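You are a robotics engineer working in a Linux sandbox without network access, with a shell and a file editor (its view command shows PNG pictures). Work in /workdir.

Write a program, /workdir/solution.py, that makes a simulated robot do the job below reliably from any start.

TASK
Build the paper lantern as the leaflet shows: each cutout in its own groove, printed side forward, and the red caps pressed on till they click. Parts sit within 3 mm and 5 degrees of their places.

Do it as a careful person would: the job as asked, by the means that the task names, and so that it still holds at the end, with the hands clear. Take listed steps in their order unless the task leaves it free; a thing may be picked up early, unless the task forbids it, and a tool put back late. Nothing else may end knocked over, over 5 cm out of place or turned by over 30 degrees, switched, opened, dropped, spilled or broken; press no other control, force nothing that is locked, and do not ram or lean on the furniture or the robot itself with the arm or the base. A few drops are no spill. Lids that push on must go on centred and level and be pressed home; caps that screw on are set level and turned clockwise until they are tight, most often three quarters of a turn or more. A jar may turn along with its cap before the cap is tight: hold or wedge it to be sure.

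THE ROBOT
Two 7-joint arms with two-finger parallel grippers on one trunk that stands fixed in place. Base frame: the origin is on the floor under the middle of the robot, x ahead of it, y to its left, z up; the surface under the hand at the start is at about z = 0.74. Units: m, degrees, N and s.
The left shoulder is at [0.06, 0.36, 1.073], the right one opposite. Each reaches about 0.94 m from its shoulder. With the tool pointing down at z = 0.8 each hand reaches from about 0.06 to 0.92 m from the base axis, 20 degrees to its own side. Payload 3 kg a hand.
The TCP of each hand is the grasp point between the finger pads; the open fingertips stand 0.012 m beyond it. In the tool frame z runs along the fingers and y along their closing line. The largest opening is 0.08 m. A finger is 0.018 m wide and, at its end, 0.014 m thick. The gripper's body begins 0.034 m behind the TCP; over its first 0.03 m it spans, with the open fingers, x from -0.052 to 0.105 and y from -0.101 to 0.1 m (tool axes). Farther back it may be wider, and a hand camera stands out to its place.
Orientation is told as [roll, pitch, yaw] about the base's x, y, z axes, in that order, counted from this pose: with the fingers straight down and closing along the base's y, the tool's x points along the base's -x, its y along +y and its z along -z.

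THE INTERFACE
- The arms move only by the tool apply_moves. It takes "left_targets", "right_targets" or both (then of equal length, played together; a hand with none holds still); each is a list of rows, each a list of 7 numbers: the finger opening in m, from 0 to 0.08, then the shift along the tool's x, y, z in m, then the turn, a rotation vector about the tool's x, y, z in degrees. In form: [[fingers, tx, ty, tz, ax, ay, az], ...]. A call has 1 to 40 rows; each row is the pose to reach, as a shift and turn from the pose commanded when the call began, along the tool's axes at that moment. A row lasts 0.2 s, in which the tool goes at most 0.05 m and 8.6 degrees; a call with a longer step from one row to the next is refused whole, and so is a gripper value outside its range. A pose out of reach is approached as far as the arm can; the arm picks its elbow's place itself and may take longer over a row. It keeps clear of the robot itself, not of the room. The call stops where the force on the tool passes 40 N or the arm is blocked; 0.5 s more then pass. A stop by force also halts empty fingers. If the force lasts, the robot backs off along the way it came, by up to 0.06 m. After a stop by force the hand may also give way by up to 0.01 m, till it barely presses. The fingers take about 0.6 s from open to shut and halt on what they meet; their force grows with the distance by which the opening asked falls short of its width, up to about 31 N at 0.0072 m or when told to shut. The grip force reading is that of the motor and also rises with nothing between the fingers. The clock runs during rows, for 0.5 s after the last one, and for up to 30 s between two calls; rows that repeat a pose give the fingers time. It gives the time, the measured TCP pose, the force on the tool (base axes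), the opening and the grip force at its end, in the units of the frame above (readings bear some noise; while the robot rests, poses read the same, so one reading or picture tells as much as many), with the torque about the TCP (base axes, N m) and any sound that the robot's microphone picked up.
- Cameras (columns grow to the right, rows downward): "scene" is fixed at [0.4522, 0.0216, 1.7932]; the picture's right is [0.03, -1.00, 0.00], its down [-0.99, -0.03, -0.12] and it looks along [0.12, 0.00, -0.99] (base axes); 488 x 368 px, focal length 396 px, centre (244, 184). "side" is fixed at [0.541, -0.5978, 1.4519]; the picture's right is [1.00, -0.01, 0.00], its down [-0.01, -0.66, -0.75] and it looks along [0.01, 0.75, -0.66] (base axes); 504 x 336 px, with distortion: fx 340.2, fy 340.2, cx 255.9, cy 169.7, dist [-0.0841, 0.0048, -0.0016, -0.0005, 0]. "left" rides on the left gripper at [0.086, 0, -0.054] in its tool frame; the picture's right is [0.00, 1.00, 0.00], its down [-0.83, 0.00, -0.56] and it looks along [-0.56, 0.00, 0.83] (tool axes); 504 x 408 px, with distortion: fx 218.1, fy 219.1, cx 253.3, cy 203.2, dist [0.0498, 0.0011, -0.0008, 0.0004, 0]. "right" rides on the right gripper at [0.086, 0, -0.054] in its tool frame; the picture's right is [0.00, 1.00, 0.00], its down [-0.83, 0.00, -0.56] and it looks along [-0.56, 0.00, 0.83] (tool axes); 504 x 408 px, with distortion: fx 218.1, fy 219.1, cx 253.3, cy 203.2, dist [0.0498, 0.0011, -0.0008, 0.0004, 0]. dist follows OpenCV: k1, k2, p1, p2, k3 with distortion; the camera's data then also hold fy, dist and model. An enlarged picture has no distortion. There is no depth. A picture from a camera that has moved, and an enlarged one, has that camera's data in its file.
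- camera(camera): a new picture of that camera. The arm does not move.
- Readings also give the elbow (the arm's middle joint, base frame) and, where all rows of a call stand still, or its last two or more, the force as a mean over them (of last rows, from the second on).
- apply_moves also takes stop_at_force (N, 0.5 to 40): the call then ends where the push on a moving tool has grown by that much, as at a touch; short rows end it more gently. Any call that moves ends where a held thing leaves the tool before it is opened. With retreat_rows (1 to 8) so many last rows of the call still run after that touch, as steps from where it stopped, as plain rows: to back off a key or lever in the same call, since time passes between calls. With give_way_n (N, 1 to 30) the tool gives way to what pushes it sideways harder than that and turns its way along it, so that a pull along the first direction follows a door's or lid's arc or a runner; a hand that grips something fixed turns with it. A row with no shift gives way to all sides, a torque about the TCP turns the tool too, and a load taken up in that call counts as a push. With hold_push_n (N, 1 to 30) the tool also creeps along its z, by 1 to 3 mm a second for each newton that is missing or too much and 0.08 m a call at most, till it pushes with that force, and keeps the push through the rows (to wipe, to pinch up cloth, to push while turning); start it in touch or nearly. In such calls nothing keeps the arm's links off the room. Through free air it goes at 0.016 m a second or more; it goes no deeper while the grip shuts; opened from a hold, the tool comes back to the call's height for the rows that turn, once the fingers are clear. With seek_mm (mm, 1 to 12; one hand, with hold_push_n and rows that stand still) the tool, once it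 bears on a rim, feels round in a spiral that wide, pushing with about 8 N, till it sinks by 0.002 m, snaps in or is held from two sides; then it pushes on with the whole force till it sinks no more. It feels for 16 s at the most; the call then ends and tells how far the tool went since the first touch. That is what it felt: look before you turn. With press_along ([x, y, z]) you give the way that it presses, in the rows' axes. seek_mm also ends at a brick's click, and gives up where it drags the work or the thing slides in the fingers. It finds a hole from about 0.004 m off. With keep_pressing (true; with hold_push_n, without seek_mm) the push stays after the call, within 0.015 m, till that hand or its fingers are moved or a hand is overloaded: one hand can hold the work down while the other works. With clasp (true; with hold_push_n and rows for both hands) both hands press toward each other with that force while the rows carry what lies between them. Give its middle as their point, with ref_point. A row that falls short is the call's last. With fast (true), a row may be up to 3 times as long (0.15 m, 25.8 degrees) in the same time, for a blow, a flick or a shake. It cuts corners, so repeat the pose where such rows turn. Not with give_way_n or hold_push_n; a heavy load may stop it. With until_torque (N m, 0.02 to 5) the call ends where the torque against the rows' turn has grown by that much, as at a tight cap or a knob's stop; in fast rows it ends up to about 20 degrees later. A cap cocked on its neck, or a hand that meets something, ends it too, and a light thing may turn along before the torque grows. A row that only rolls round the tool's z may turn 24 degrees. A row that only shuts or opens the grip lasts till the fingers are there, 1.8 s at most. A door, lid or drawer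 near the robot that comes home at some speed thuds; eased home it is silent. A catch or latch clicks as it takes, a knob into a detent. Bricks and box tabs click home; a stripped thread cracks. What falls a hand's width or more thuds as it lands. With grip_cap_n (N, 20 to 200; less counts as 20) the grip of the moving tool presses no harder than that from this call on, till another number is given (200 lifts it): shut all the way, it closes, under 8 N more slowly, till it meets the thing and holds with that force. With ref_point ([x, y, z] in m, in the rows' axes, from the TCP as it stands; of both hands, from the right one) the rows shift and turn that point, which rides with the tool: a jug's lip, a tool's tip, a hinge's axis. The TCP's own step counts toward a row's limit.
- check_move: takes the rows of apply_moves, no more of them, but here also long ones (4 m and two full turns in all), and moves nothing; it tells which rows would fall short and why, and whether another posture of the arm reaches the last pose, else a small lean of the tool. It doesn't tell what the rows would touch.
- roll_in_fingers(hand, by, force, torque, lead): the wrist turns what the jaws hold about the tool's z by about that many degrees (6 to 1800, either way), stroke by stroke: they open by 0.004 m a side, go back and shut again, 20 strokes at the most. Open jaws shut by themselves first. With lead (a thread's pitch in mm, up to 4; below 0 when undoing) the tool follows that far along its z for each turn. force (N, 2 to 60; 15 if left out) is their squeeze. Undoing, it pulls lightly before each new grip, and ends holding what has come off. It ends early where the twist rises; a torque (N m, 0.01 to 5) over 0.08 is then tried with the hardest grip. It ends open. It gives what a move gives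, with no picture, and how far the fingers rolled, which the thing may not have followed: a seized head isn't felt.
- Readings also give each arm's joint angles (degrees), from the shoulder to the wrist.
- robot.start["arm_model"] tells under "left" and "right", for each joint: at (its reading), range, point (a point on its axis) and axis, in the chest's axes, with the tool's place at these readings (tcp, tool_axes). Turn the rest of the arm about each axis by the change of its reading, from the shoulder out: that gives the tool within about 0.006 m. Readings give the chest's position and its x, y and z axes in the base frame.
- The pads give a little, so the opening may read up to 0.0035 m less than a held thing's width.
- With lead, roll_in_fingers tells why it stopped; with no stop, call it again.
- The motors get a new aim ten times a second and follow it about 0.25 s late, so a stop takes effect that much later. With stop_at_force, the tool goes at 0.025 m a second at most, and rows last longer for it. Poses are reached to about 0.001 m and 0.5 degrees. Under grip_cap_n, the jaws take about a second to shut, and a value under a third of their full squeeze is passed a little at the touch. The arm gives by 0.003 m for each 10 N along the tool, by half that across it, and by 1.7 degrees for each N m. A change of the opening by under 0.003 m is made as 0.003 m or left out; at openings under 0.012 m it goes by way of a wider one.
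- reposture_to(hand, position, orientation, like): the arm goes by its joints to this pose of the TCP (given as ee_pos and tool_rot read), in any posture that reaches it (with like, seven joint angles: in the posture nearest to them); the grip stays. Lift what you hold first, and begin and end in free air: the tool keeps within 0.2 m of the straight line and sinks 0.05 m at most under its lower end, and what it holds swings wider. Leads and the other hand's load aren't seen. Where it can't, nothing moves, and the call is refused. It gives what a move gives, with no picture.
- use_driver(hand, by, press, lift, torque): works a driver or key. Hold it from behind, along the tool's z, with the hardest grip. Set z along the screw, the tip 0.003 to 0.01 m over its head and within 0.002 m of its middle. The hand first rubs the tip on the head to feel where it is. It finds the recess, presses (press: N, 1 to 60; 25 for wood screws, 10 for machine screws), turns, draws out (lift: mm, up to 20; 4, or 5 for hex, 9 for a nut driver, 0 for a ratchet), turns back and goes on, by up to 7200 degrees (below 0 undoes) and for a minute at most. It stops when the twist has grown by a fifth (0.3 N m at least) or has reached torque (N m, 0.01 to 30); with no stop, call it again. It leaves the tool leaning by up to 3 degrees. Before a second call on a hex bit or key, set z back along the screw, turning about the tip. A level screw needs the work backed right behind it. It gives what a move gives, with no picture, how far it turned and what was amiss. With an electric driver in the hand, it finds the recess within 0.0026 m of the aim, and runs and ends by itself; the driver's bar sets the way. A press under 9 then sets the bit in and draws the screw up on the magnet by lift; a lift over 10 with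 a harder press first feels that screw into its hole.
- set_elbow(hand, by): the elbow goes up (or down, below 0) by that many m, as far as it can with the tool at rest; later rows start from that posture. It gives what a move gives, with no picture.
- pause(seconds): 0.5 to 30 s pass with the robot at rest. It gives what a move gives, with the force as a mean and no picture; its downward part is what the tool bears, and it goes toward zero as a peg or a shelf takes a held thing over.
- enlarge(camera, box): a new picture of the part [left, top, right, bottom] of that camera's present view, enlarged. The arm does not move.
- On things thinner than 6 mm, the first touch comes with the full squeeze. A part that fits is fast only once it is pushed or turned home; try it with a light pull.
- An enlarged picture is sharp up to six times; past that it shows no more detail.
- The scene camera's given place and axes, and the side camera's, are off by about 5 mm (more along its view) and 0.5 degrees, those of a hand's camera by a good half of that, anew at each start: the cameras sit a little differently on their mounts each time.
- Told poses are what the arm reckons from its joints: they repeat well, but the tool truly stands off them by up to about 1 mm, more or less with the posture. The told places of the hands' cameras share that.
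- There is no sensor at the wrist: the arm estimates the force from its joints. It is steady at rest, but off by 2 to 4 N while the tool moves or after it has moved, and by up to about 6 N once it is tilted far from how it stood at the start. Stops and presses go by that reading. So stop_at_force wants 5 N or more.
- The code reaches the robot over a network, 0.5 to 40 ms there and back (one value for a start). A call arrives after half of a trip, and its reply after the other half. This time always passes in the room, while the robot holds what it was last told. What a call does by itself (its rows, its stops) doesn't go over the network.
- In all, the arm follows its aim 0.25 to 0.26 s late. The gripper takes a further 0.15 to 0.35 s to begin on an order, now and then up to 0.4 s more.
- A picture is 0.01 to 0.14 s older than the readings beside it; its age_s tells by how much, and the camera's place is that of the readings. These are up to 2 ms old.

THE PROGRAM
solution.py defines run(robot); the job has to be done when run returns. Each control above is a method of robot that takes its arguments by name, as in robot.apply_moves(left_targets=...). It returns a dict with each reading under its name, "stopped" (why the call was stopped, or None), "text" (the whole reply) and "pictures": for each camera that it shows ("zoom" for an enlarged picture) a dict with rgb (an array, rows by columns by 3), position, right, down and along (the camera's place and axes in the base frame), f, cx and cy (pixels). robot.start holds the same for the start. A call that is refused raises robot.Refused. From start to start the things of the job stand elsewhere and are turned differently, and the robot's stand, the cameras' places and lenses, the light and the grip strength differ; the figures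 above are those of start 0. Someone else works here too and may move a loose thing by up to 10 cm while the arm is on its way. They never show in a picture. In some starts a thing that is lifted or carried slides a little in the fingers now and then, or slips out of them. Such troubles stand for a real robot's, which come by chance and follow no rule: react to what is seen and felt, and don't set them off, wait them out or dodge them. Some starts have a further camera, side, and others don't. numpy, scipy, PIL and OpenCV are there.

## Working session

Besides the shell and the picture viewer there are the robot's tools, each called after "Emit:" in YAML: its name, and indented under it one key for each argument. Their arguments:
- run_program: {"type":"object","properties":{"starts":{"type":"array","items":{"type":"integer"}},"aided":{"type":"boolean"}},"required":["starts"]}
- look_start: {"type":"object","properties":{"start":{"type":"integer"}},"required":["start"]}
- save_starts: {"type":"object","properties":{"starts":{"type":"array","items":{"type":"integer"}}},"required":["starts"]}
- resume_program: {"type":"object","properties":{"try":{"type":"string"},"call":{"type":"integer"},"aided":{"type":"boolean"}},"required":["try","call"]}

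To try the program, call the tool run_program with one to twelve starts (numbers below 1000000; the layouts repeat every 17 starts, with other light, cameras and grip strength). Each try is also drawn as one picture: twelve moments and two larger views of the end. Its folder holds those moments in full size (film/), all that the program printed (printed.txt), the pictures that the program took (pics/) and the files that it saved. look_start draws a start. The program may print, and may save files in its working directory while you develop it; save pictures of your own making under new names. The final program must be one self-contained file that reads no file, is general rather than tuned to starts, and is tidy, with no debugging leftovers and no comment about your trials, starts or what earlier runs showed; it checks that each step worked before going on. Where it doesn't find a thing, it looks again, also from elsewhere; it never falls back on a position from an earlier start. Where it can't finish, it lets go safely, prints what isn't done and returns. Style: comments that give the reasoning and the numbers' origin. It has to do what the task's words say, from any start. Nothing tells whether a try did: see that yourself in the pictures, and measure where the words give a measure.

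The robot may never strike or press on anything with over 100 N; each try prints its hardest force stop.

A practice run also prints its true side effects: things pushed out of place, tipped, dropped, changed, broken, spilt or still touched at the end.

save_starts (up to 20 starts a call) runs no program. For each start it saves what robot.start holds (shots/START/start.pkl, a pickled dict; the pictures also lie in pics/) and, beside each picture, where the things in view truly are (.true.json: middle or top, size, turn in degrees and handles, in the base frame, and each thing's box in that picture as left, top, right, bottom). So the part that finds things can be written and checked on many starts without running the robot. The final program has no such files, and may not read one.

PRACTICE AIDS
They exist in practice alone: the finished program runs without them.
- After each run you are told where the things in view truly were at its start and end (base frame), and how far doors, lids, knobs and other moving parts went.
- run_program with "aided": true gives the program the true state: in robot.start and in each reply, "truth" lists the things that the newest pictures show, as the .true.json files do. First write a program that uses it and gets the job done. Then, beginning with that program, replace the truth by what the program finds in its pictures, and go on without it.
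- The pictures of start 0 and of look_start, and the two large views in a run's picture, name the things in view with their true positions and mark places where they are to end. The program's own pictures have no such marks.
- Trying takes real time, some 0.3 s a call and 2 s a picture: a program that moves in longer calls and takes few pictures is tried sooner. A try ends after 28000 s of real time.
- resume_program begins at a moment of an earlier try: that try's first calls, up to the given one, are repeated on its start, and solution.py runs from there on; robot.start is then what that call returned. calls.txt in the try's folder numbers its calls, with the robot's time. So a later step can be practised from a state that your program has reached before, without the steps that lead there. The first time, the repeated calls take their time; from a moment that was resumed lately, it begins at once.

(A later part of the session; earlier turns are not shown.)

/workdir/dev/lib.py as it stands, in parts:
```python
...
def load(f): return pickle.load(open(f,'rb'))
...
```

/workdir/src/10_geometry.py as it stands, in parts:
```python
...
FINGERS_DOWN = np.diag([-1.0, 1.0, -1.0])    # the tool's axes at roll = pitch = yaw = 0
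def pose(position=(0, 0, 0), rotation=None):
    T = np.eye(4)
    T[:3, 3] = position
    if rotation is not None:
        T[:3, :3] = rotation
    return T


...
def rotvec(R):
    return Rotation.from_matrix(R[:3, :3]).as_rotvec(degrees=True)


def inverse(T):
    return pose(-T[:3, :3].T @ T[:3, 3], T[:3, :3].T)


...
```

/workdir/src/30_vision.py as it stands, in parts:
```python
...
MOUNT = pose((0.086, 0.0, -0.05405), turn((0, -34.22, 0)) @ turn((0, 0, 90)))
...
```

```bash
cd /workdir; cat src/55_finder*; cat dev/hook.py dev/build.py dev/replay.py dev/sumry.py dev/sub.py dev/grab.py dev/tile.py
```

```text
# ----------------------------------------------------------------------------------------------
# Finding the things
# ----------------------------------------------------------------------------------------------

# Shares of red and green in each card's colour.
CARD_COLOURS = {"diffuser": (0.36, 0.34), "star": (0.52, 0.39), "mountain": (0.19, 0.34), "forest": (0.14, 0.46),
                "village": (0.69, 0.19), "fir": (0.24, 0.48), "gate": (0.50, 0.34)}
# Camera places (hand, x, y) that cover the arms' reach; the later ones look behind tall things.
STATIONS = (("right", 0.58, -0.33), ("left", 0.58, 0.36), ("right", 0.55, -0.05), ("left", 0.62, 0.10),
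            ("right", 0.66, -0.45), ("left", 0.66, 0.50), ("right", 0.40, -0.20), ("left", 0.40, 0.25))


class Finder:
    def __init__(self, bench):
        self.bench = bench

    def overviews(self):
        """Views from high above: from three stations first, then from one more each time."""
        views = []
        for side, x, y in STATIONS:
            hand = getattr(self.bench, side)
            self.bench.travel(hand, eye_pose(np.array([x, y, TABLE + 0.45]), 0, 17))
            views.append(hand.look())
            if len(views) >= 3:
                yield views

    def survey(self):
        """Find all that isn't known, looking from further stations while something is missing."""
        bench = self.bench
        for views in self.overviews():
            if not bench.frame:
                self.find_frame(PlanView(views))
                if not bench.frame:
                    continue
                self.calibrate()
            plan = PlanView(views)
            if not bench.mat:
                self.find_mat(plan)
            self.find_stands(plan)
            self.find_loose(plan)
            if not self.missing():
                return
        raise Trouble("not found: " + ", ".join(self.missing()))

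    def missing(self):
        names = [b.name for b in self.bench.parts] + [b.name for b in (self.bench.frame, self.bench.mat) if b]
        wanted = ("frame", "mat", "roof", "tealight", "tealight", "cap", "cap", *CARD_ORDER)
        return list((collections.Counter(wanted) - collections.Counter(names)).elements())

    def find_frame(self, plan):
        for T in plan.search(FRAME, ON_MAT, range(0, 360, 4), 3):
            frame = Body(FRAME, T, (6, 6, 5, 1, 1, 3), name="frame")    # wide: the cameras aren't checked yet
            if self.bench.refit([self.bench.look_at(frame, distance=0.32)], frame, 14):
                self.bench.frame = frame
                return

    def calibrate(self):
        """Find how the cameras truly sit on the hands: so that the frame stands in one place
        from whichever side it is seen, and the fingers where they are."""
        bench, frame = self.bench, self.bench.frame
        marks = Body(finger_marks(WIDE_OPEN / 2 / MM), np.eye(4), hand=True)
        seen_at = {}
        for hand in sorted(bench.hands, key=lambda h: gap(h.T, frame.T)[0]):
            own = Body(FRAME, upright(*frame.T[:2, 3], ON_MAT, heading(frame.T)), (9, 9, 2, 0.4, 0.4, 3))
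            toward = frame.T[:3, 3] - hand.shoulder
            views, outlines = [], []
            for yaw in np.degrees(np.arctan2(toward[1], toward[0])) + np.array([0, -80, 80]):
                views.append(bench.look_at(frame, 25, yaw + spread(10, 10), [hand], 0.30))
                twin = Body(FRAME, frame.T)
                snap(views[-1:], twin, grid_moves(spread(16, 2), spread(16, 2), about_z=spread(1, 1)), 1.2)
                outlines += fit(views[-1:], [twin.loosen((6, 6, 5, 1, 1, 3))], reaches=(3, 1.5, 0.8))
                outlines[-1].body = own
            free = [hand.mount] + [v.carrier.loosen(POSTURE) for v in views]
            for reach in (30, 15, 8, 4, 2):
                solve(outlines, [own, *free], reach * MM)
            views.append(hand.look(apply(hand.T, marks.shape.bounds)))
            views[-1].blockers = []
            fit(views, [own, marks], reaches=(3, 2, 1, 0.5), also_free=free)
            seen_at[hand] = own.T
        # Each arm stands off its told poses by its own millimetre or so. Let them meet in the middle.
        middle = np.mean([T[:3, 3] for T in seen_at.values()], 0)
        for hand, T in seen_at.items():
            hand.base = pose(middle - T[:3, 3])
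            frame.loosen(FLAT, hand.base @ T)

    def find_mat(self, plan):
        bench = self.bench
        mat = Body(MAT, plan.search(MAT, TABLE, np.arange(0, 180, 1.5), 1)[0], (8, 8, 1, 0.1, 0.1, 2), name="mat")
        fit(plan.views, [mat], bench.bodies(), (6, 3, 2))
        if mat.support > 0.5:
            # The leaflet stands 25 mm behind the mat and leans back by 20 degrees. Keep out of all that strip.
            away = upright(*mat.T[:3, 3], heading(mat.T) + 180 * (mat.T[0, 1] < 0))
            steps = [box(-500, 500, 180 + 0.36 * z, 400, 0, z + 10, False) for z in range(0, 260, 10)]
            bench.mat, bench.keep_out = mat, Body(Shape(steps), away)

    def find_stands(self, plan):
        bench = self.bench
        if len(bench.stands) == 2:
            return
        loaded = {n: joined([(STANDS[n], np.eye(4))] + [(CARD, T) for T in slot_places(n)]) for n in STANDS}
        tried = [s.T for s in bench.stands]
        for T in plan.search(loaded[3], ON_MAT, range(0, 180, 3), 40):
            if len(bench.stands) == 2 or len(tried) == 5:
                break
            if any(gap(T, other)[0] < 0.12 for other in tried) or not self.is_free(T):
                continue
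            tried.append(T)
            T = T @ upright(0, 0, 0, 180 * (T[0, 1] < 0))    # its y away from the robot
            view = bench.look_at(Body(loaded[4], T, name="stand"), 38, [heading(T) + 90])
            for count in (4, 3):    # three slots would fit a part of four
                if self.read_stand(view, Body(loaded[count], T), count):
                    break
        if len(bench.stands) == 2:
            cards = [p for p in bench.parts if p.kind is CARDS]
            distances = np.linalg.norm([[c.colour - CARD_COLOURS[n] for n in CARD_ORDER] for c in cards], axis=2)
            for i, j in zip(*linear_sum_assignment(distances ** 2)):
                cards[i].name = CARD_ORDER[j]

    def read_stand(self, view, whole, count):
        """Fit a stand and its cards, and note each card's colour and printed side."""
        bench = self.bench
        for _ in range(2):
            snap([view], whole, grid_moves(spread(8, 2), spread(64, 2), about_z=spread(1.5, 1.5)), 1.2, bench.bodies())
        stand = Body(STANDS[count], whole.T, FLAT, name="stand")
        cards = [Part(CARDS, whole.T @ T, "card") for T in slot_places(count)]
        for card in cards:
            snap([view], card, grid_moves(about_x=spread(4, 0.4)), 0.5, [stand, *cards])
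            card.loosen((3, 1.5, 1, 3, 0.3, 1)).stand = stand
        fit([view], [stand, *cards], bench.bodies(), (3, 2, 1, 0.5))
        if min(b.support for b in [stand, *cards]) < 0.7:
            return False
        x, z = np.meshgrid(np.arange(-70, 70, 0.3), np.arange(CARD_HEIGHT - 7.5, CARD_HEIGHT - 1.5, 0.3))
        for card, slot in zip(cards, slot_places(count)):
            bar = sample(view.smooth, view.project(apply(card.T, np.dstack([x, 0 * x - 1, z]) * MM))[0])
            colour, light = np.median(bar, (0, 1)), bar.mean(2)
            card.colour = colour[:2] / colour.sum()
            # The print's snow stands out of the top bar by 14 % or more, the grain of a blank face by 3 %.
            blank = np.percentile(light - ndimage.median_filter(light, 15), 99.5) < 0.06 * light.mean()
            card.slot = slot @ upright(0, 0, 0, 180 * blank)
            card.loosen(CARDS.slack, card.T @ upright(0, 0, 0, 180 * blank))
        bench.stands.append(stand)
        bench.parts += cards
        return True

    def find_again(self, body):
        """Look for a thing that has been moved or dropped."""
        bench = self.bench
        if body is bench.frame or body in bench.stands:
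            self.follow(body)
        elif body.kind is CARDS:
            for views in self.overviews():
                break
            bench.look_at(body)
            raise Trouble(f"the {body.name} is lost")
        else:
            bench.parts.remove(body)
            self.survey()

    def follow(self, body):
        """Find the frame or a stand, with what sits in it, near where it was."""
        bench, was = self.bench, body.T
        whole = joined([(b.shape, inverse(was) @ b.T) for b in [body, *bench.riders(body)]])
        for views in self.overviews():
            places = PlanView(views).search(whole, ON_MAT, heading(was) + spread(60, 3), 30)
            for T in [T for T in places if gap(T, was)[0] < 0.16][:3]:
                bench.put(body, T)
                view = bench.look_at(Body(whole, T, name=body.name), 30, distance=0.32, through=body)
                twin = Body(whole, T)
                snap([view], twin, grid_moves(spread(14, 2), spread(14, 2), about_z=spread(3, 1.5)), 1.2, bench.bodies(body, *bench.riders(body)))
                bench.put(body, twin.T)
                if bench.refit([view], body, 3, FLAT):
                    return
            bench.put(body, was)
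        raise Trouble(f"the {body.name} can't be found")

    def is_free(self, T):
        """Whether no known thing, bar the mat, stands at this place."""
        return self.bench.room().margin(np.array([[*T[:2, 3], ON_MAT + 3 * MM]]), False) > 0

    def floor_under(self, T):
        on_mat = self.bench.mat and MAT.solids[0].outside(apply(inverse(self.bench.mat.T), [*T[:2, 3], TABLE + MM])) < 0
        return ON_MAT if on_mat else TABLE

    def red_spots(self, plan):
        """Places of red spots of a cap's size, the reddest first."""
        spots = []
        for view in plan.views:
            image, covered = plan.redrawn(view, ON_MAT + 8 * MM)
            r, g, b = np.moveaxis(image, -1, 0)
            redness = (r - 2 * g + b) / (r + 10) * (r > b) * covered    # 0.7 for a cap, about 0 for wood
            count, _, stats, centres = cv2.connectedComponentsWithStats((redness > 0.3).astype(np.uint8))
            for area, centre in zip(stats[1:, cv2.CC_STAT_AREA] * (plan.CELL / MM) ** 2, centres[1:, ::-1]):
                top = np.r_[plan.CORNER + centre * plan.CELL, ON_MAT + 8 * MM]
                if 60 < area < 700 and view.visible(top[None], self.bench.bodies(self.bench.mat))[0]:
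                    spots.append((abs(area - 330), upright(*top)))
        return [T for _, T in sorted(spots, key=lambda spot: spot[0])]

    def find_loose(self, plan):
        """The roof, tealights and caps. Each candidate has to bear a close look."""
        bench = self.bench
        for kind, name in ((ROOFS, "roof"), (TEALIGHTS, "tealight"), (CAPS, "cap")):
            if name not in self.missing():
                continue
            if kind is CAPS:
                places = self.red_spots(plan)
            elif kind is ROOFS:
                places = plan.search(ROOF, ON_MAT - 3 * MM, range(0, 180, 4), 12)
            else:
                places = plan.search(Shape(lines=circle(0, 0, 20, 18.5)), ON_MAT - 3 * MM, [0], 12)
            tried = []
            for T in places:
                if name not in self.missing() or len(tried) == 4:
                    break
                if self.is_free(T) and all(gap(T, other)[0] > 0.015 for other in tried):
                    tried.append(T)
                    part = Part(kind, upright(*T[:2, 3], self.floor_under(T), heading(T)), name)
                    if self.examine(part):
                        bench.parts.append(part)

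    def examine(self, part):
        """Look closely at a loose part from two sides. It may lie aslant on the mat's edge."""
        bench = self.bench
        slack = {ROOFS: (4, 4, 4, 4, 4, 2), TEALIGHTS: (4, 4, 4, 15, 15, 0.01), CAPS: (4, 4, 4, 3, 3, 0.01)}[part.kind]
        first = bench.look_at(part, 20, distance=0.24)
        if part.kind is not CAPS:
            tilts = spread(4, 2) if part.kind is ROOFS else spread(24, 8)
            snap([first], part, grid_moves(spread(10, 2), spread(10, 2), about_x=tilts, about_y=tilts), 1.5, bench.bodies())
        if not bench.refit([first], part, 10, slack):
            return False
        yaw = heading(first.carrier.T @ pose(rotation=FINGERS_DOWN))
        second = bench.look_at(part, 25, [yaw + a for a in (-120, -90, -60, 60, 90, 120)], distance=0.24)
        fit([first, second], [part.loosen(slack)], bench.bodies(), (5, 4))
        found = bench.refit([first, second], part, 0, slack)
        part.loosen(part.kind.slack)
        return found


# ---- development only: log, record and draw ----
import pickle as _pk, time as _tm, os as _os, traceback as _tb, sys as _sys
_LOG = open(_os.environ.get('HOOKLOG', 'log.txt'), 'w'); _REC = []; _VIEWS = []; _ST = {'t': 0.0, 'n': 0, 'truth': {}}
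def _log(*a): print(f"{_ST['n']:3d} {_ST['t']:5.1f}", *a, file=_LOG, flush=True)
def _v(x, n=1): return '[' + ' '.join(f'{v:.{n}f}' for v in np.ravel(x)) + ']'
def _p6(T): return _v(T[:3, 3] * 1000) + _v(rotvec(T))
class _Spy:
    def __init__(s, robot): s.r = robot; s.start = robot.start; s.Refused = robot.Refused; _REC.append(('start', None, s.pack(robot.start)))
    def pack(s, o):
        o = dict(o)
        if 'pictures' in o: o['pictures'] = {k: {**p, 'rgb': cv2.imencode('.png', np.ascontiguousarray(p['rgb']))[1]} for k, p in o['pictures'].items()}
        return o
    def __getattr__(s, name):
        def call(**kw):
            o = getattr(s.r, name)(**kw); _ST['n'] += 1; _ST['t'] = o.get('time_s', _ST['t'])
            if not _os.environ.get('HOOKLOG'): _REC.append((name, kw, s.pack(o)))
            if name not in ('enlarge', 'camera'):
                side = 'left' if 'left_targets' in kw or kw.get('hand') == 'left' else 'right'
                extra = {k: v for k, v in kw.items() if 'targets' not in k}
                words = [l for l in o['text'].splitlines() if not l.startswith(('left_', 'right_', 'chest', 'time_s')) and 'joints allow' not in l]
                rows = kw.get(side + '_targets', [[0] * 7])
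                _log('   ', name[:5], side[0], len(rows), _v(np.array(rows[-1][:4]) * 1000), extra or '', '->', _v(np.array(o[side + '_ee_pos']) * 1000), 'F', _v(o[side + '_force']), 'w %.1f g %.0f' % (o[side + '_width'] * 1000, o[side + '_grasp_force']), ' | '.join(words).split(';')[0].replace('the force on the tool changed by as much as was asked', 'touch')[:200])
            return o
        return call
_View_init = View.__init__
def _vi(self, *a, **k):
    _View_init(self, *a, **k); self.number = _ST['n']
View.__init__ = _vi
_fit = fit
def fit(views, bodies, others=(), reaches=(4, 2, 1, 0.5), also_free=()):
    before = [b.T for b in bodies]
    O = _fit(views, bodies, others, reaches, also_free)
    for b, T in zip(bodies, before):
        _log('  fit', [v.number for v in views], b.name, '%.2f/%d' % (b.support, b.seen), 'moved', _p6(inverse(T) @ b.T), 'at', _v(b.T[:3, 3] * 1000), '%.1f tilt %.1f' % (heading(b.T), angle_between(b.T[:3, 2], -UP if b.hand else UP)))
    if _os.environ.get('HOOKDRAW'):
        for v in views:
            im = getattr(v, 'drawn', {}); v.drawn = im
            for b in bodies: im[b.name] = [(o.in_picture()[0], (np.abs(o.residuals()[0]) < 2.5 * o.residuals()[1]) & (o.quality > .15)) for o in O if o.view is v and o.body is b]
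            pic = cv2.resize(np.ascontiguousarray(v.rgb), None, fx=2, fy=2, interpolation=cv2.INTER_CUBIC)
            for lst in im.values():
                for px, ok in lst:
                    for p, k in zip(px, ok): cv2.circle(pic, tuple(int(c) for c in ((p + .5) * 2 - .5) * 16), 20, (0, 255, 0) if k else (255, 0, 255), -1, cv2.LINE_AA, 4)
            cv2.imwrite('%s/%03d.jpg' % (_os.environ['HOOKDRAW'], v.number), pic[..., ::-1])
    return O
def _wrap(cls, name, show=None):
    f = getattr(cls, name)
    def g(self, *a, **k):
        if not show: _log(name, *[getattr(x, 'name', getattr(x, 'side', x if isinstance(x, str) else '')) for x in a])
        t = _tm.process_time(); r = f(self, *a, **k)
        if show: _log(name, show(self, r, *a), 'cpu %.1f' % (_tm.process_time() - t))
        return r
    setattr(cls, name, g)
_wrap(Builder, 'plan', lambda s, p, *a: f"{p.part.name} {p.hand.side} cost {p.cost:.1f} grasp {_v(p.grasp[:3, 3] * 1000)} lean {angle_between(p.grasp[:3, 2], -UP):.0f} seat {_v(p.seat[:3, 3] * 1000)} {heading(p.seat):.0f}")
_wrap(Finder, 'calibrate', lambda s, r: ' '.join(_p6(inverse(MOUNT) @ h.mount.T) + _v(h.base[:3, 3] * 1000) for h in s.bench.hands))
for _c, _n in ((Builder, 'take'), (Builder, 'set_in'), (Builder, 'show_card'), (Finder, 'survey'), (Finder, 'examine'), (Finder, 'find_again')):
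    _wrap(_c, _n)
_Trouble_init = Trouble.__init__
def _ti(self, *a):
    _log('TROUBLE', a[0]); _Trouble_init(self, *a)
Trouble.__init__ = _ti
_run = run
def run(robot):
    try:
        _run(_Spy(robot))
    except BaseException:
        _log(_tb.format_exc()); raise
    finally:
        _log('end cpu %.0f' % _tm.process_time())
        if not _os.environ.get('HOOKLOG'): _pk.dump(_REC, open('rec.pkl', 'wb'))
_play = Hand.play
def _pl(self, poses, **o):
    r = _play(self, poses, **o)
    b = _ST.get('b')
    if self.held and b and _ST.get('seat') is not None:
        A = inverse(b.frame.T @ _ST['seat']) @ self.reading() @ self.held.T; A = pose(rotation=_ST['seat'][:3, :3]) @ A @ pose(rotation=_ST['seat'][:3, :3].T)
        if np.linalg.norm(A[:2, 3]) < .01: _log('      off seat', _p6(A))
    return r
Hand.play = _pl
_above = Builder.above
def _ab(self, part, seat, *a):
    _ST['b'], _ST['seat'] = self.bench, seat; return _above(self, part, seat, *a)
Builder.above = _ab
"""build.py [extra files...]: concatenate src (and dev-only extras) into solution.py"""
import glob,sys
parts=[open(f).read() for f in sorted(glob.glob('/workdir/src/[0-9]*.py'))]+[open(f).read() for f in sys.argv[1:]]
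text='\n'.join(parts)
compile(text,'solution.py','exec')
open('/workdir/solution.py','w').write(text)
print(len(text.splitlines()),'lines')
"""replay.py RUN: run the present source on a recorded try; log in v/log.txt, overlays in v/o/"""
import sys,os,glob,pickle,shutil,cv2
shutil.rmtree('/workdir/v/o',ignore_errors=True); os.makedirs('/workdir/v/o')
os.environ['HOOKLOG']='/workdir/v/log.txt'; os.environ['HOOKDRAW']='/workdir/v/o'
for f in sorted(glob.glob('/workdir/src/[0-9]*.py'))+['/workdir/dev/hook.py']: exec(compile(open(f).read(),f,'exec'))
def unpack(o):
    if 'pictures' in o: o=dict(o,pictures={k:{**p,'rgb':cv2.imdecode(p['rgb'],1)} for k,p in o['pictures'].items()})
    return o
class End(BaseException): pass
class Fake:
    class Refused(Exception): pass
    def __init__(s,rec,stop): s.rec=rec; s.i=0; s.start=unpack(rec[0][2]); s.stop=stop
    def __getattr__(s,name):
        def call(**kw):
            s.i+=1
            if s.i>=len(s.rec) or s.i>s.stop or s.rec[s.i][0]!=name: print('replay ends at',s.i,name); raise End
            return unpack(s.rec[s.i][2])
        return call
if __name__=='__main__':
    try: run(Fake(pickle.load(open(glob.glob('/workdir/runs/'+sys.argv[1]+'/rec.pkl')[0],'rb')),int(sys.argv[2]) if sys.argv[2:] else 1e9))
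    except End: pass
"""sumry.py RUNPREFIX: events of each try"""
import sys,glob,re
for d in sorted(glob.glob('/workdir/runs/'+sys.argv[1]+'*')):
    print('==',d.split('/')[-1])
    for l in open(d+'/log.txt'):
        l=l.rstrip()
        m=re.search(r' (\d\.\d\d)/(\d+) ',l)
        if 'TROUBLE' in l or 'show_card' in l or 'end cpu' in l or 'Error' in l: print(l[:150])
        elif 'heard' in l or 'out of reach' in l: print(l[:10],l[l.index('->'):][:170])
        elif m and float(m[1])<.8 and 'card 0' not in l and float(l.split()[1])>100: print(l[:150])
def sub(p,*pairs):
    p='/workdir/src/'+p; s=open(p).read()
    for a,b in zip(pairs[::2],pairs[1::2]):
        assert a in s,(p,a); s=s.replace(a,b)
    open(p,'w').write(s)
def between(p,a,b,new):
    p='/workdir/src/'+p; s=open(p).read(); i=s.index(a); j=s.index(b,i) if b else len(s)
    open(p,'w').write(s[:i]+new+s[j:])
"""helpers: run a replay and keep the views and fits"""
import sys,os; sys.path.insert(0,'/workdir/dev')
exec(open('/workdir/dev/replay.py').read().split("if __name__")[0])
os.environ['HOOKDRAW']=''
FITS=[]
_f2=fit
def fit(views,bodies,others=(),reaches=(4,2,1,.5),also_free=()):
    O=_f2(views,bodies,others,reaches,also_free)
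    FITS.append((list(views),[(b.name,b.T,b.hand,b.shape,b.support) for b in bodies],[Body(o.shape,o.T,hand=o.hand,name=o.name) for o in others]))
    return O
def replay(run_,stop=1e9):
    try: run(Fake(pickle.load(open(glob.glob('/workdir/runs/'+run_+'/rec.pkl')[0],'rb')),stop))
    except End: pass
src=open('/workdir/dev/lib.py').read().split('\n',2)[2]
exec(src)
import sys
from PIL import Image, ImageDraw
out=sys.argv[1]; cols=int(sys.argv[2]); sc=float(sys.argv[3]); fs=sys.argv[4:]
rot=False
if fs[0]=='rot': rot=True; fs=fs[1:]
ims=[Image.open(f).convert('RGB') for f in fs]
if rot: ims=[i.rotate(180) for i in ims]
w=int(max(i.size[0] for i in ims)*sc);h=int(max(i.size[1] for i in ims)*sc)
W=Image.new('RGB',(w*cols,h*((len(ims)+cols-1)//cols)))
for k,i in enumerate(ims):
    i=i.resize((int(i.size[0]*sc),int(i.size[1]*sc)),Image.LANCZOS)
    ImageDraw.Draw(i).text((3,3),fs[k].split('/')[-1],fill=(255,255,0))
    W.paste(i,((k%cols)*w,(k//cols)*h))
W.save(out)
```

```bash
cd /workdir; python dev/sumry.py 014; tail -75 runs/014_start0/log.txt | cut -c1-190
```

```text
== 014_start0
103 167.9   fit [103] corners 0.50/6 moved [0.1 -0.0 -0.1][-0.0 0.1 -0.0] at [-14.9 0.0 101.1] 0.0 tilt 0.0
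103 167.9 show_card left
176 262.2   fit [176] corners 0.50/6 moved [-0.5 0.0 -0.3][0.0 -0.1 -0.0] at [-14.4 0.0 101.1] -180.0 tilt 0.2
176 262.2 show_card left
268 404.5   fit [268] roof 0.74/345 moved [0.2 -0.1 -0.2][-0.2 -0.0 0.0] at [0.2 -0.1 -0.2] 0.0 tilt 179.8
268 404.5   fit [268] roof 0.74/345 moved [0.0 -0.0 -0.0][-0.0 -0.0 0.0] at [0.2 -0.1 -0.2] 0.0 tilt 179.8
288 434.1   fit [287, 288] frame 0.75/233 moved [0.3 -0.4 0.0][-0.4 -0.3 -0.0] at [614.1 119.9 747.7] -90.0 tilt 0.3
291 436.3   fit [290, 291] frame 0.73/135 moved [-0.1 0.4 -0.7][0.1 0.0 0.1] at [614.5 120.1 747.0] -89.9 tilt 0.2
294 441.4  -> [613.2 38.5 885.0] F [-8.3 -9.1 24.8] w 17.1 g 31 heard: snap
297 444.6   fit [297] frame 0.38/13 moved [0.3 -0.1 -0.0][0.1 0.2 0.1] at [615.8 120.3 747.0] -90.7 tilt 0.0
313 469.7   fit [312, 313] frame 0.70/181 moved [0.1 0.6 -0.2][0.1 0.2 0.2] at [614.1 119.7 747.1] -90.0 tilt 0.2
316 474.6  -> [613.9 202.7 888.4] F [-5.4 3.1 24.2] w 17.1 g 31 heard: snap
321 481.8 end cpu 28
== 014_start1
105 177.1   fit [105] corners 0.50/6 moved [-0.0 -0.0 -0.0][-0.0 0.0 -0.0] at [-14.2 0.0 101.3] 0.0 tilt 0.3
105 177.1 show_card left
150 235.4 TROUBLE the star caught 82 mm short of its seat
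154 237.4   fit [154] corners 0.00/6 moved [-0.0 -0.0 -0.0][0.0 -0.0 -0.0] at [-15.4 -0.0 101.0] -180.0 tilt 0.1
154 237.4 show_card left
295 452.9 TROUBLE the roof slipped out of the fingers
346 532.6  -> [665.7 -39.1 885.2] F [-4.3 -6.4 24.7] w 17.2 g 41 heard: snap
349 535.7   fit [349] frame 0.79/43 moved [-0.3 -0.3 0.3][-0.1 0.2 -0.0] at [586.1 -16.2 747.8] -17.0 tilt 0.0
364 555.5   fit [364] cap 0.79/33 moved [1.6 0.0 -0.3][-0.2 0.1 -0.0] at [1.6 0.0 -0.3] -0.0 tilt 179.8
367 560.5  -> [507.1 9.6 888.1] F [-5.5 -7.1 22.2] w 16.6 g 41 heard: snap
372 568.2 end cpu 29
259 388.6   fit [259] roof 0.94/452 moved [-0.2 -0.1 -0.1][0.0 -0.1 -0.1] at [534.5 343.6 746.1] 158.8 tilt 0.1
260 394.4     apply l 5 [42.0 0.2 0.3 116.9] {'stop_at_force': 8.0} -> [534.1 343.8 807.2] F [2.1 1.0 0.5] w 42.3 g 0 
261 394.4   fit [259, 261] roof 0.92/780 moved [-0.2 0.1 0.2][0.0 0.1 0.0] at [534.2 343.6 746.4] 158.8 tilt 0.2
262 395.3     apply l 1 [42.0 -0.4 -0.3 15.0]  -> [534.7 343.6 793.3] F [0.7 1.2 -2.0] w 42.3 g 0 
263 397.2     apply l 3 [42.0 -0.1 -0.1 25.0] {'stop_at_force': 8.0} -> [534.3 343.7 767.2] F [0.2 0.5 -0.2] w 42.3 g 0 
264 398.8     apply l 1 [0.0 0.0 0.0 0.0]  -> [534.1 343.7 767.2] F [0.4 0.8 -0.3] w 24.9 g 31 
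265 400.8     apply l 7 [0.0 0.3 0.4 -166.0]  -> [533.9 343.4 933.6] F [1.5 0.5 -2.6] w 24.9 g 31 
265 400.8 set_in left 
266 404.5     apply l 16 [0.0 -179.4 155.8 0.3]  -> [613.9 118.7 932.2] F [2.4 0.6 -1.6] w 24.9 g 31 
268 404.5   fit [267, 268] frame 0.87/501 moved [-0.3 0.1 0.4][0.2 0.2 0.0] at [614.2 120.1 747.8] -89.9 tilt 0.2
268 404.5   fit [268] roof 0.74/345 moved [0.2 -0.1 -0.2][-0.2 -0.0 0.0] at [0.2 -0.1 -0.2] 0.0 tilt 179.8
268 404.5   fit [268] roof 0.74/345 moved [0.0 -0.0 -0.0][-0.0 -0.0 0.0] at [0.2 -0.1 -0.2] 0.0 tilt 179.8
269 406.8     apply l 3 [0.0 -0.1 1.4 23.8] {'stop_at_force': 8.0} -> [613.9 120.7 908.6] F [0.5 0.9 -1.4] w 24.9 g 31 
271 406.8   fit [270, 271] frame 0.87/418 moved [-0.0 -0.2 -0.2][-0.0 -0.2 -0.0] at [614.5 119.6 747.6] -89.9 tilt 0.1
271 406.8   fit [271] roof 0.82/345 moved [-0.0 0.0 -0.0][0.0 0.0 0.0] at [-0.0 0.0 -0.0] 0.0 tilt 180.0
272 408.0     apply l 2 [0.0 0.0 -0.6 1.2]  -> [613.9 120.0 907.4] F [0.9 1.4 -1.8] w 24.9 g 31 
273 409.5     apply l 5 [0.0 0.1 0.1 23.1] {'stop_at_force': 8.0} -> [614.2 119.9 886.2] F [0.6 1.5 3.5] w 24.9 g 31 
274 411.5     apply l 1 [35.0 0.0 0.0 0.0]  -> [614.2 120.0 886.2] F [1.6 1.0 -1.0] w 34.8 g 0 
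275 412.8     apply l 4 [35.0 -0.1 -0.2 -40.0]  -> [614.2 119.7 924.4] F [0.4 0.4 -2.5] w 34.8 g 0 
276 412.8   fit [276] frame 0.87/171 moved [-0.1 0.0 0.1][0.1 0.1 -0.0] at [614.1 120.2 747.7] -90.0 tilt 0.2
276 412.8   fit [276] roof 0.92/308 moved [-0.1 1.4 -1.2][-0.2 -0.0 -0.6] at [614.1 119.7 865.3] -89.7 tilt 0.1
276 412.8 plan cap right cost 1.6 grasp [0.0 0.0 14.5] lean 0 seat [83.0 0.0 125.9] 170 cpu 0.5
276 412.8 take 
277 416.7     apply l 13 [35.0 283.0 269.7 -181.3]  -> [329.8 390.0 1102.0] F [1.3 0.2 -1.5] w 34.8 g 0 
278 420.0     apply r 14 [30.0 -370.4 164.7 178.7]  -> [697.9 -224.8 924.5] F [-1.7 -1.7 -1.7] w 30.2 g 0 
279 420.0   fit [279] cap 1.00/56 moved [0.0 0.1 0.2][0.4 0.2 0.0] at [700.5 -225.0 748.9] -0.0 tilt 0.7
280 425.9     apply r 6 [30.0 -0.0 -0.1 121.3] {'stop_at_force': 8.0} -> [699.3 -224.4 803.4] F [-0.6 -1.0 0.7] w 30.2 g 0 
281 425.9   fit [279, 281] cap 1.00/140 moved [0.3 1.0 -1.1][-0.3 0.2 -0.0] at [700.3 -225.0 747.8] 0.0 tilt 0.3
282 426.7     apply r 1 [30.0 0.5 0.3 16.1]  -> [699.1 -224.7 787.0] F [-1.2 -0.6 -0.6] w 30.2 g 0 
283 428.7     apply r 3 [30.0 0.1 -0.1 25.0] {'stop_at_force': 8.0} -> [698.8 -224.5 762.6] F [-0.5 -1.0 -0.8] w 30.2 g 0 
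284 429.8     apply r 1 [0.0 0.0 0.0 0.0]  -> [698.7 -224.5 762.6] F [-1.0 -0.5 -0.6] w 17.1 g 31 
285 431.7     apply r 7 [0.0 -0.8 0.5 -164.6]  -> [698.8 -224.7 927.1] F [-1.2 -1.3 -1.7] w 17.1 g 31 
285 431.7 set_in right 
286 434.1     apply r 9 [0.0 -183.5 206.1 1.6]  -> [612.0 37.5 927.1] F [-0.2 -2.0 -1.2] w 17.1 g 31 
288 434.1   fit [287, 288] frame 0.75/233 moved [0.3 -0.4 0.0][-0.4 -0.3 -0.0] at [614.1 119.9 747.7] -90.0 tilt 0.3
288 434.1   fit [288] cap 1.00/28 moved [0.2 -0.0 0.2][0.1 0.3 -0.0] at [0.2 -0.0 0.2] -0.0 tilt 179.7
289 436.3     apply r 3 [0.0 -1.1 -1.0 24.2] {'stop_at_force': 8.0} -> [613.0 37.8 902.3] F [0.2 -1.8 -0.1] w 17.1 g 31 
291 436.3   fit [290, 291] frame 0.73/135 moved [-0.1 0.4 -0.7][0.1 0.0 0.1] at [614.5 120.1 747.0] -89.9 tilt 0.2
291 436.3   fit [291] cap 1.00/35 moved [-0.1 -0.1 0.3][-0.1 0.5 -0.0] at [-0.1 -0.1 0.3] -0.0 tilt 179.5
292 437.7     apply r 2 [0.0 -0.2 0.1 0.9]  -> [613.0 38.0 901.6] F [0.3 -2.1 -0.9] w 17.1 g 31 
293 439.0     apply r 4 [0.0 0.1 0.0 16.1] {'stop_at_force': 25} -> [613.1 37.9 888.7] F [-3.1 -3.5 6.9] w 17.1 g 30 
294 441.4     apply r 9 [0.0 0.0 0.0 0.0] {'hold_push_n': 25} -> [613.2 38.5 885.0] F [-8.3 -9.1 24.8] w 17.1 g 31 heard: snap
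295 443.3     apply r 1 [27.0 0.0 0.0 0.0]  -> [613.2 38.5 885.1] F [-0.7 -2.5 0.1] w 27.0 g 0 
296 444.6     apply r 4 [27.0 -0.0 -0.1 -40.0]  -> [613.1 38.0 912.2] F [-0.9 -1.5 -1.8] w 27.0 g 0 
297 444.6   fit [297] frame 0.38/13 moved [0.3 -0.1 -0.0][0.1 0.2 0.1] at [615.8 120.3 747.0] -90.7 tilt 0.0
297 444.6   fit [297] cap 1.00/76 moved [0.2 0.4 0.0][0.1 0.2 0.0] at [614.7 36.9 873.2] 20.1 tilt 0.4
297 444.6 plan cap left cost 4.6 grasp [0.0 0.0 15.4] lean 6 seat [-83.0 0.0 125.9] 20 cpu 0.4
297 444.6 take 
298 446.0     apply r 1 [27.0 -0.0 -0.0 -11.7]  -> [612.8 37.9 923.0] F [0.5 -2.7 -1.6] w 27.0 g 0 
299 449.7     apply r 16 [27.0 469.6 206.9 -180.3]  -> [326.6 -387.6 1103.6] F [0.3 -1.2 -0.4] w 27.0 g 0 
300 453.5     apply l 16 [30.0 -220.5 -453.3 177.8]  -> [550.4 -63.5 925.7] F [1.4 1.6 -1.2] w 29.9 g 0 
301 453.5   fit [301] cap 1.00/56 moved [0.1 -0.3 -0.0][-0.2 -0.1 0.0] at [550.1 -63.4 748.3] -0.0 tilt 0.2
302 459.4     apply l 6 [30.0 -12.7 -0.6 121.2] {'stop_at_force': 8.0} -> [550.4 -63.0 803.7] F [1.3 1.1 1.0] w 29.9 g 0 
303 459.4   fit [301, 303] cap 1.00/137 moved [-0.1 -0.5 -0.3][0.0 0.0 -0.0] at [550.0 -63.4 747.9] -0.0 tilt 0.1
304 460.2     apply l 1 [30.0 -1.8 -0.6 15.3]  -> [549.4 -63.3 788.9] F [2.5 1.2 -0.1] w 29.9 g 0 
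305 462.1     apply l 3 [30.0 -2.6 -0.1 24.9] {'stop_at_force': 8.0} -> [549.3 -63.6 763.0] F [0.0 2.3 1.0] w 29.9 g 0 
306 463.3     apply l 1 [0.0 0.0 0.0 0.0]  -> [549.3 -63.6 763.0] F [0.2 2.4 1.0] w 17.4 g 31 
307 465.2     apply l 7 [0.0 17.2 0.4 -162.8]  -> [549.4 -63.6 926.1] F [1.5 0.6 -1.6] w 17.4 g 31 
307 465.2 set_in left 
308 467.6     apply l 9 [0.0 227.6 152.1 24.3]  -> [615.0 203.6 926.7] F [1.6 2.1 -2.8] w 17.1 g 31 
310 467.6   fit [309, 310] frame 0.84/248 moved [-1.2 -1.0 0.3][0.2 0.2 -0.7] at [614.5 119.8 747.3] -89.8 tilt 0.1
310 467.6   fit [310] cap 0.85/27 moved [-0.1 0.0 0.7][-0.1 0.5 -0.0] at [-0.1 0.0 0.7] -0.0 tilt 179.5
311 469.7     apply l 3 [0.0 -2.9 -1.4 23.3] {'stop_at_force': 8.0} -> [614.2 203.0 903.8] F [0.5 1.9 -1.3] w 17.1 g 31 
313 469.7   fit [312, 313] frame 0.70/181 moved [0.1 0.6 -0.2][0.1 0.2 0.2] at [614.1 119.7 747.1] -90.0 tilt 0.2
313 469.7   fit [313] cap 1.00/31 moved [0.0 -0.0 0.6][-0.2 0.5 0.0] at [0.0 -0.0 0.6] 0.0 tilt 179.4
314 470.9     apply l 2 [0.0 -0.4 -0.5 1.4]  -> [613.7 202.5 901.8] F [0.8 2.2 -2.2] w 17.1 g 31 
315 472.2     apply l 4 [0.0 -1.5 0.0 16.0] {'stop_at_force': 25} -> [614.3 202.4 889.4] F [0.1 2.6 8.0] w 17.1 g 31 
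316 474.6     apply l 9 [0.0 0.0 0.0 0.0] {'hold_push_n': 25} -> [613.9 202.7 888.4] F [-5.4 3.1 24.2] w 17.1 g 31 heard: snap
317 476.5     apply l 1 [27.0 0.0 0.0 0.0]  -> [613.8 202.7 888.5] F [2.0 1.1 -0.5] w 27.0 g 0 
318 477.9     apply l 4 [27.0 3.9 0.0 -39.8]  -> [612.8 203.5 916.3] F [2.1 1.2 -3.1] w 27.0 g 0 
319 477.9   fit [319] frame 1.00/13 moved [0.1 -0.1 0.0][-0.1 -0.1 0.0] at [613.5 120.1 747.1] -90.4 tilt 0.0
319 477.9   fit [319] cap 1.00/70 moved [0.1 -0.3 -0.4][0.4 -0.1 -0.0] at [614.1 202.7 872.7] -0.4 tilt 0.5
320 478.8     apply l 1 [27.0 0.9 -0.0 -8.8]  -> [613.5 203.5 925.0] F [1.6 1.5 -2.8] w 27.0 g 0 
321 481.8     apply l 12 [27.0 287.3 -204.2 -149.6]  -> [329.8 389.1 1102.9] F [1.5 0.4 0.2] w 27.0 g 0 
321 481.8 end cpu 28
```

View /workdir/start0/pics/000_scene.png

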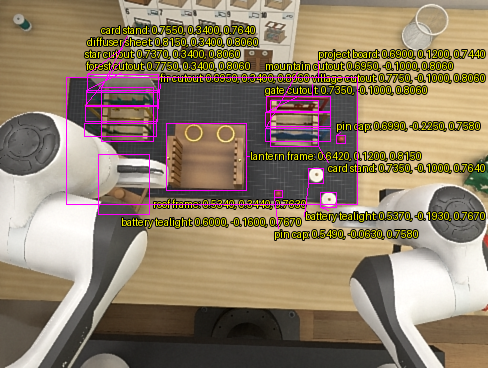

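```bash
cd /workdir; grep -n "" runs/014_start1/log.txt | awk -F: '{print}' | sed -n '/ 12[5-9] /,/^[0-9]*:17[0-9] /p' | cut -d: -f2- | awk '$1>=126 && $1<=170' | cut -c1-170; python - <<'E'
import pickle,numpy as np
R=pickle.load(open('/workdir/runs/014_start1/rec.pkl','rb'))
for i in range(134,151):
    n,kw,o=R[i]
    if n=='apply_moves': print(i,o['left_force'],o['left_moment'],o['left_ee_pos'],o['left_tool_rot'])
print(R[136][2]['text'][:1500])
E
```

```text
136 [-1.6, 0.6, -0.2] [-0.07, -0.19, -0.01] [0.5807, 0.0171, 0.9727] [0.1, 0.6, -16.6]
137 [-1.7, 0.9, -1.2] [-0.12, -0.22, -0.1] [0.5812, 0.0169, 0.9666] [0.1, 0.7, -16.7]
138 [-0.7, 0.7, -0.9] [-0.13, -0.01, -0.19] [0.5809, 0.0168, 0.973] [0.4, 0.2, -17.2]
139 [-1.0, 0.7, -0.3] [-0.19, -0.03, -0.1] [0.5819, 0.0175, 0.9728] [0.4, 0.2, -17.2]
140 [-1.4, 0.8, 0.3] [-0.02, -0.11, -0.11] [0.5816, 0.0173, 0.9649] [0.4, 0.3, -17.2]
141 [-0.7, 0.3, 0.1] [0.01, -0.05, -0.02] [0.582, 0.017, 0.9731] [0.0, -0.1, -17.2]
142 [-1.4, 0.4, 0.2] [0.03, -0.14, -0.07] [0.581, 0.0171, 0.9731] [0.0, -0.1, -17.2]
143 [-1.4, 1.6, 0.5] [-0.15, -0.04, 0.06] [0.5812, 0.0167, 0.9643] [0.0, 0.0, -17.2]
144 [-1.7, 0.9, -0.8] [-0.12, -0.18, -0.24] [0.5806, 0.0182, 0.9726] [-0.3, 0.3, -16.7]
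145 [-2.7, 1.9, -0.6] [-0.3, -0.18, -0.21] [0.5824, 0.0174, 0.9726] [-0.3, 0.3, -16.7]
146 [-1.4, 0.7, 1.0] [-0.01, -0.05, -0.02] [0.583, 0.017, 0.963] [-0.3, 0.4, -16.7]
147 [-1.9, 0.5, -1.2] [0.02, -0.11, -0.04] [0.5829, 0.0172, 0.9726] [0.4, 0.2, -16.7]
148 [-1.2, 0.7, -0.2] [0.01, -0.09, -0.08] [0.5795, 0.0177, 0.9726] [0.4, 0.2, -16.7]
149 [-0.9, 0.6, -0.3] [0.03, -0.07, -0.01] [0.5792, 0.0177, 0.9613] [0.4, 0.3, -16.7]
150 [-1.7, 2.4, -1.4] [-0.23, -0.16, -0.16] [0.5795, 0.0178, 0.9731] [0.4, 0.2, -17.2]
time_s: 220.9
left_ee_pos: [0.5807, 0.0171, 0.9727]
left_tool_rot: [0.1, 0.6, -16.6]
left_force: [-1.6, 0.6, -0.2]
left_moment: [-0.07, -0.19, -0.01]
left_width: 0.0013
left_grasp_force: 40.9
left_joint angles: [34.2, 19.0, -0.9, 107.9, 0.4, 53.7, 16.5]
left_elbow: [0.21, 0.2589, 1.345]
right_ee_pos: [0.3303, -0.3907, 1.1021]
right_tool_rot: [0.4, 0.0, 0.4]
right_force: [0.3, -2.1, -1.0]
right_moment: [0.25, 0.14, 0.2]
right_width: 0.046
right_grasp_force: 0.0
right_joint angles: [-12.6, -54.4, 4.8, 158.6, 4.4, 75.9, -11.2]
right_elbow: [-0.143, -0.3081, 1.3241]
left joints allow a turn about the tool's z of: [260.0, -110.0]
chest position: [-0.0001, 0.0001, 1.073]
chest axes: [[1.0, 0.0, 0.0], [0.0, 1.0, 0.0], [0.0, 0.0, 1.0]]
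```

```bash
cd /workdir; grep -E '^1(2[89]|[3-6][0-9]) ' runs/014_start1/log.txt | cut -c1-165 | sed 's/apply //; s/stop_at_force/sf/'
```

```text
128 211.7     l 1 [0.0 0.0 0.0 0.0]  -> [732.8 254.3 854.8] F [-1.7 1.1 0.6] w 1.3 g 41 
129 213.8     l 7 [0.0 0.0 -2.1 -158.3]  -> [732.7 254.0 1013.9] F [-1.5 1.5 0.0] w 1.3 g 41 
129 213.8 set_in left 
130 216.8     l 12 [0.0 -238.0 -151.1 2.0]  -> [582.5 15.3 1012.2] F [-1.0 1.0 0.8] w 1.3 g 41 
132 216.8   fit [131, 132] frame 0.93/889 moved [-0.1 0.2 -0.2][0.1 -0.0 -0.0] at [586.8 -15.4 747.3] -17.1 tilt 0.1
132 216.8   fit [132] corners 1.00/6 moved [-0.0 -0.0 -0.1][0.0 -0.1 -0.0] at [-15.4 -0.0 101.1] -180.0 tilt 0.1
133 219.6     l 3 [0.0 1.5 1.1 38.8] {'sf': 8.0} -> [581.8 17.0 973.5] F [-0.9 0.4 -0.1] w 1.3 g 41 
135 219.6   fit [134, 135] frame 0.92/838 moved [0.0 0.2 -0.0][-0.0 -0.0 -0.0] at [586.8 -15.3 747.3] -17.1 tilt 0.1
135 219.6   fit [135] corners 1.00/6 moved [0.0 -0.0 -0.1][0.0 -0.1 -0.0] at [-15.4 -0.0 101.1] -180.0 tilt 0.2
136 220.9     l 2 [0.0 0.4 -0.0 1.2]  -> [580.7 17.1 972.7] F [-1.6 0.6 -0.2] w 1.3 g 41 
137 222.1     l 19 [0.0 -0.3 0.0 93.5] {'sf': 8.0} -> [581.2 16.9 966.6] F [-1.7 0.9 -1.2] w 1.3 g 42 stopped in row 4 (left hand): touch
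138 222.9     l 1 [0.0 -0.1 0.3 -5.7]  -> [580.9 16.8 973.0] F [-0.7 0.7 -0.9] w 1.3 g 42 
139 223.8     l 2 [0.0 -0.9 -0.0 -0.0]  -> [581.9 17.5 972.8] F [-1.0 0.7 -0.3] w 1.3 g 41 
140 225.1     l 19 [0.0 -0.3 0.0 93.5] {'sf': 8.0} -> [581.6 17.3 964.9] F [-1.4 0.8 0.3] w 1.3 g 41 stopped in row 4 (left hand): touch
141 225.9     l 1 [0.0 -0.8 -0.2 -7.4]  -> [582.0 17.0 973.1] F [-0.7 0.3 0.1] w 1.3 g 41 
142 226.8     l 2 [0.0 1.8 0.0 0.0]  -> [581.0 17.1 973.1] F [-1.4 0.4 0.2] w 1.3 g 40 
143 228.2     l 19 [0.0 -0.3 0.0 93.5] {'sf': 8.0} -> [581.2 16.7 964.3] F [-1.4 1.6 0.5] w 1.3 g 41 stopped in row 4 (left hand): touch
144 228.9     l 1 [0.0 0.8 0.5 -8.0]  -> [580.6 18.2 972.6] F [-1.7 0.9 -0.8] w 1.3 g 41 
145 229.9     l 2 [0.0 -2.7 -0.0 -0.0]  -> [582.4 17.4 972.6] F [-2.7 1.9 -0.6] w 1.3 g 41 
146 231.3     l 19 [0.0 -0.3 0.0 93.5] {'sf': 8.0} -> [583.0 17.0 963.0] F [-1.4 0.7 1.0] w 1.3 g 42 stopped in row 4 (left hand): touch
147 232.0     l 1 [0.0 -0.2 -0.4 -9.3]  -> [582.9 17.2 972.6] F [-1.9 0.5 -1.2] w 1.3 g 41 
148 232.9     l 2 [0.0 3.6 0.0 0.0]  -> [579.5 17.7 972.6] F [-1.2 0.7 -0.2] w 1.3 g 40 
149 234.4     l 19 [0.0 -0.3 0.0 93.5] {'sf': 8.0} -> [579.2 17.7 961.3] F [-0.9 0.6 -0.3] w 1.3 g 41 stopped in row 5 (left hand): touch
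150 235.4     l 2 [0.0 -0.5 0.2 -11.0]  -> [579.5 17.8 973.1] F [-1.7 2.4 -1.4] w 1.3 g 41 
150 235.4 TROUBLE the star caught 82 mm short of its seat
150 235.4 set_in left 
151 236.3     l 2 [0.0 0.1 0.0 -40.7]  -> [579.5 18.2 1013.8] F [-0.7 1.2 -1.3] w 1.3 g 41 
152 237.4     l 3 [0.0 -1.8 -0.0 -0.0]  -> [581.5 17.1 1013.7] F [-2.2 1.1 -0.2] w 1.3 g 41 
154 237.4   fit [153, 154] frame 0.92/878 moved [-0.1 -0.1 -0.0][0.0 0.0 0.0] at [586.7 -15.3 747.3] -17.1 tilt 0.1
154 237.4   fit [154] corners 0.00/6 moved [-0.0 -0.0 -0.0][0.0 -0.0 -0.0] at [-15.4 -0.0 101.0] -180.0 tilt 0.1
154 237.4 show_card left
155 239.8     l 7 [0.0 166.3 -7.0 -65.9]  -> [420.4 60.0 1080.0] F [-1.2 2.0 0.2] w 1.3 g 41 
156 243.9     r 18 [45.9 -90.1 189.2 -45.6]  -> [418.7 -201.3 1148.8] F [1.4 -3.2 -0.9] w 46.0 g 0 
157 243.9   fit [157] star 0.97/152 moved [-0.0 0.3 0.3][-0.0 -0.1 -0.0] at [420.6 61.2 1079.1] 179.9 tilt 173.5
158 248.2     r 18 [45.9 192.7 88.7 -22.5]  -> [331.5 -390.2 1103.2] F [0.5 -1.3 -1.2] w 46.0 g 0 
159 250.1     l 7 [0.0 -159.8 -42.1 66.7]  -> [580.5 17.5 1013.1] F [-1.9 1.6 -0.8] w 1.3 g 41 
161 250.1   fit [160, 161] frame 0.91/975 moved [-0.1 -0.0 -0.0][-0.1 -0.0 0.0] at [586.6 -15.3 747.2] -17.1 tilt 0.1
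161 250.1   fit [161] corners 1.00/6 moved [0.1 -0.0 0.1][0.0 0.0 -0.0] at [-5.1 -0.0 102.4] -180.0 tilt 6.4
162 253.0     l 3 [0.0 4.6 -0.0 39.2] {'sf': 8.0} -> [580.4 17.3 974.1] F [-1.6 0.4 1.3] w 1.3 g 41 
164 253.0   fit [163, 164] frame 0.89/994 moved [-0.1 0.1 0.1][-0.0 0.0 0.0] at [586.6 -15.2 747.3] -17.1 tilt 0.0
164 253.0   fit [164] corners 1.00/6 moved [0.1 -0.0 0.1][0.0 0.0 -0.0] at [-5.1 -0.0 102.4] -180.0 tilt 6.4
165 254.3     l 2 [0.0 0.2 0.0 1.6]  -> [580.0 17.3 971.8] F [-0.6 1.3 0.6] w 1.3 g 41 
166 258.6     l 19 [0.0 10.3 0.0 92.2] {'sf': 8.0} -> [580.3 17.3 879.8] F [-1.3 2.3 0.8] w 1.3 g 41 
167 259.8     l 1 [14.0 0.0 0.0 0.0]  -> [580.3 17.3 879.7] F [-1.3 2.3 0.7] w 14.3 g 0 
168 261.1     l 4 [14.0 -4.4 0.0 -39.8]  -> [580.3 17.3 919.7] F [-2.2 0.6 -1.3] w 14.3 g 0 
169 261.1   fit [169] frame 0.92/509 moved [-0.2 -0.2 0.0][-0.0 -0.0 0.0] at [586.4 -15.3 747.4] -17.1 tilt 0.0
169 261.1   fit [169] star 1.00/67 moved [0.5 -0.0 0.4][0.0 -0.0 0.1] at [594.2 13.7 761.7] -17.0 tilt 0.1
169 261.1 plan mountain right cost 2.6 grasp [15.0 -0.0 101.0] lean 0 seat [0.0 15.0 14.0] 0 cpu 0.1
169 261.1 take 
```

```bash
cd /workdir; cat > /tmp/t.py <<'E'
exec(open('/workdir/dev/grab.py').read())
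R=pickle.load(open('/workdir/runs/014_start1/rec.pkl','rb'))
last=R[0][2]; out=[]
for n,kw,o in R[1:]:
    if n=='enlarge':
        s=kw['camera']; p=o['pictures']['zoom']
        axes = np.column_stack([p[k] for k in ("right", "down", "along")])
        told = pose(p["position"], Rotation.from_matrix(axes).as_matrix())@inverse(MOUNT)
        rd=pose(last[s+'_ee_pos'],Rotation.from_euler("xyz", last[s + "_tool_rot"], degrees=True).as_matrix()@FINGERS_DOWN)
        D=inverse(rd)@told
        out.append((s=='left',*(D[:3,3]*1000),*rotvec(D)))
    else: last=o
out=np.array(out); np.set_printoptions(precision=2,suppress=True)
for k in (0,1): print(out[out[:,0]==k].mean(0),out[out[:,0]==k].std(0), np.abs(out[out[:,0]==k]).max(0))
print(p['position'],p['right'], o.keys())
print(last['left_tool_rot'],last['right_tool_rot'])
E
python /tmp/t.py
```

```text
[ 0.   -0.01 -0.1  -0.13  0.06  0.02  0.11] [0.   0.22 0.33 0.18 0.05 0.06 0.03] [0.   0.55 0.68 0.57 0.16 0.12 0.19]
[ 1.    0.68  0.01  0.01  0.01 -0.04  0.11] [0.   0.56 0.6  0.16 0.07 0.07 0.03] [1.   1.28 1.   0.48 0.14 0.15 0.17]
[ 0.5  -0.08  0.97] [-0.99  0.12 -0.  ] dict_keys(['stopped', 'text', 'time_s', 'left_ee_pos', 'left_tool_rot', 'left_force', 'left_mean force', 'left_moment', 'left_width', 'left_grasp_force', 'left_joint angles', 'left_elbow', 'right_ee_pos', 'right_tool_rot', 'right_force', 'right_mean force', 'right_moment', 'right_width', 'right_grasp_force', 'right_joint angles', 'right_elbow', "right joints allow a turn about the tool's z of", 'chest position', 'chest axes', 'pictures'])
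[0.0, -0.1, 0.2] [-0.1, 0.1, 0.0]
```

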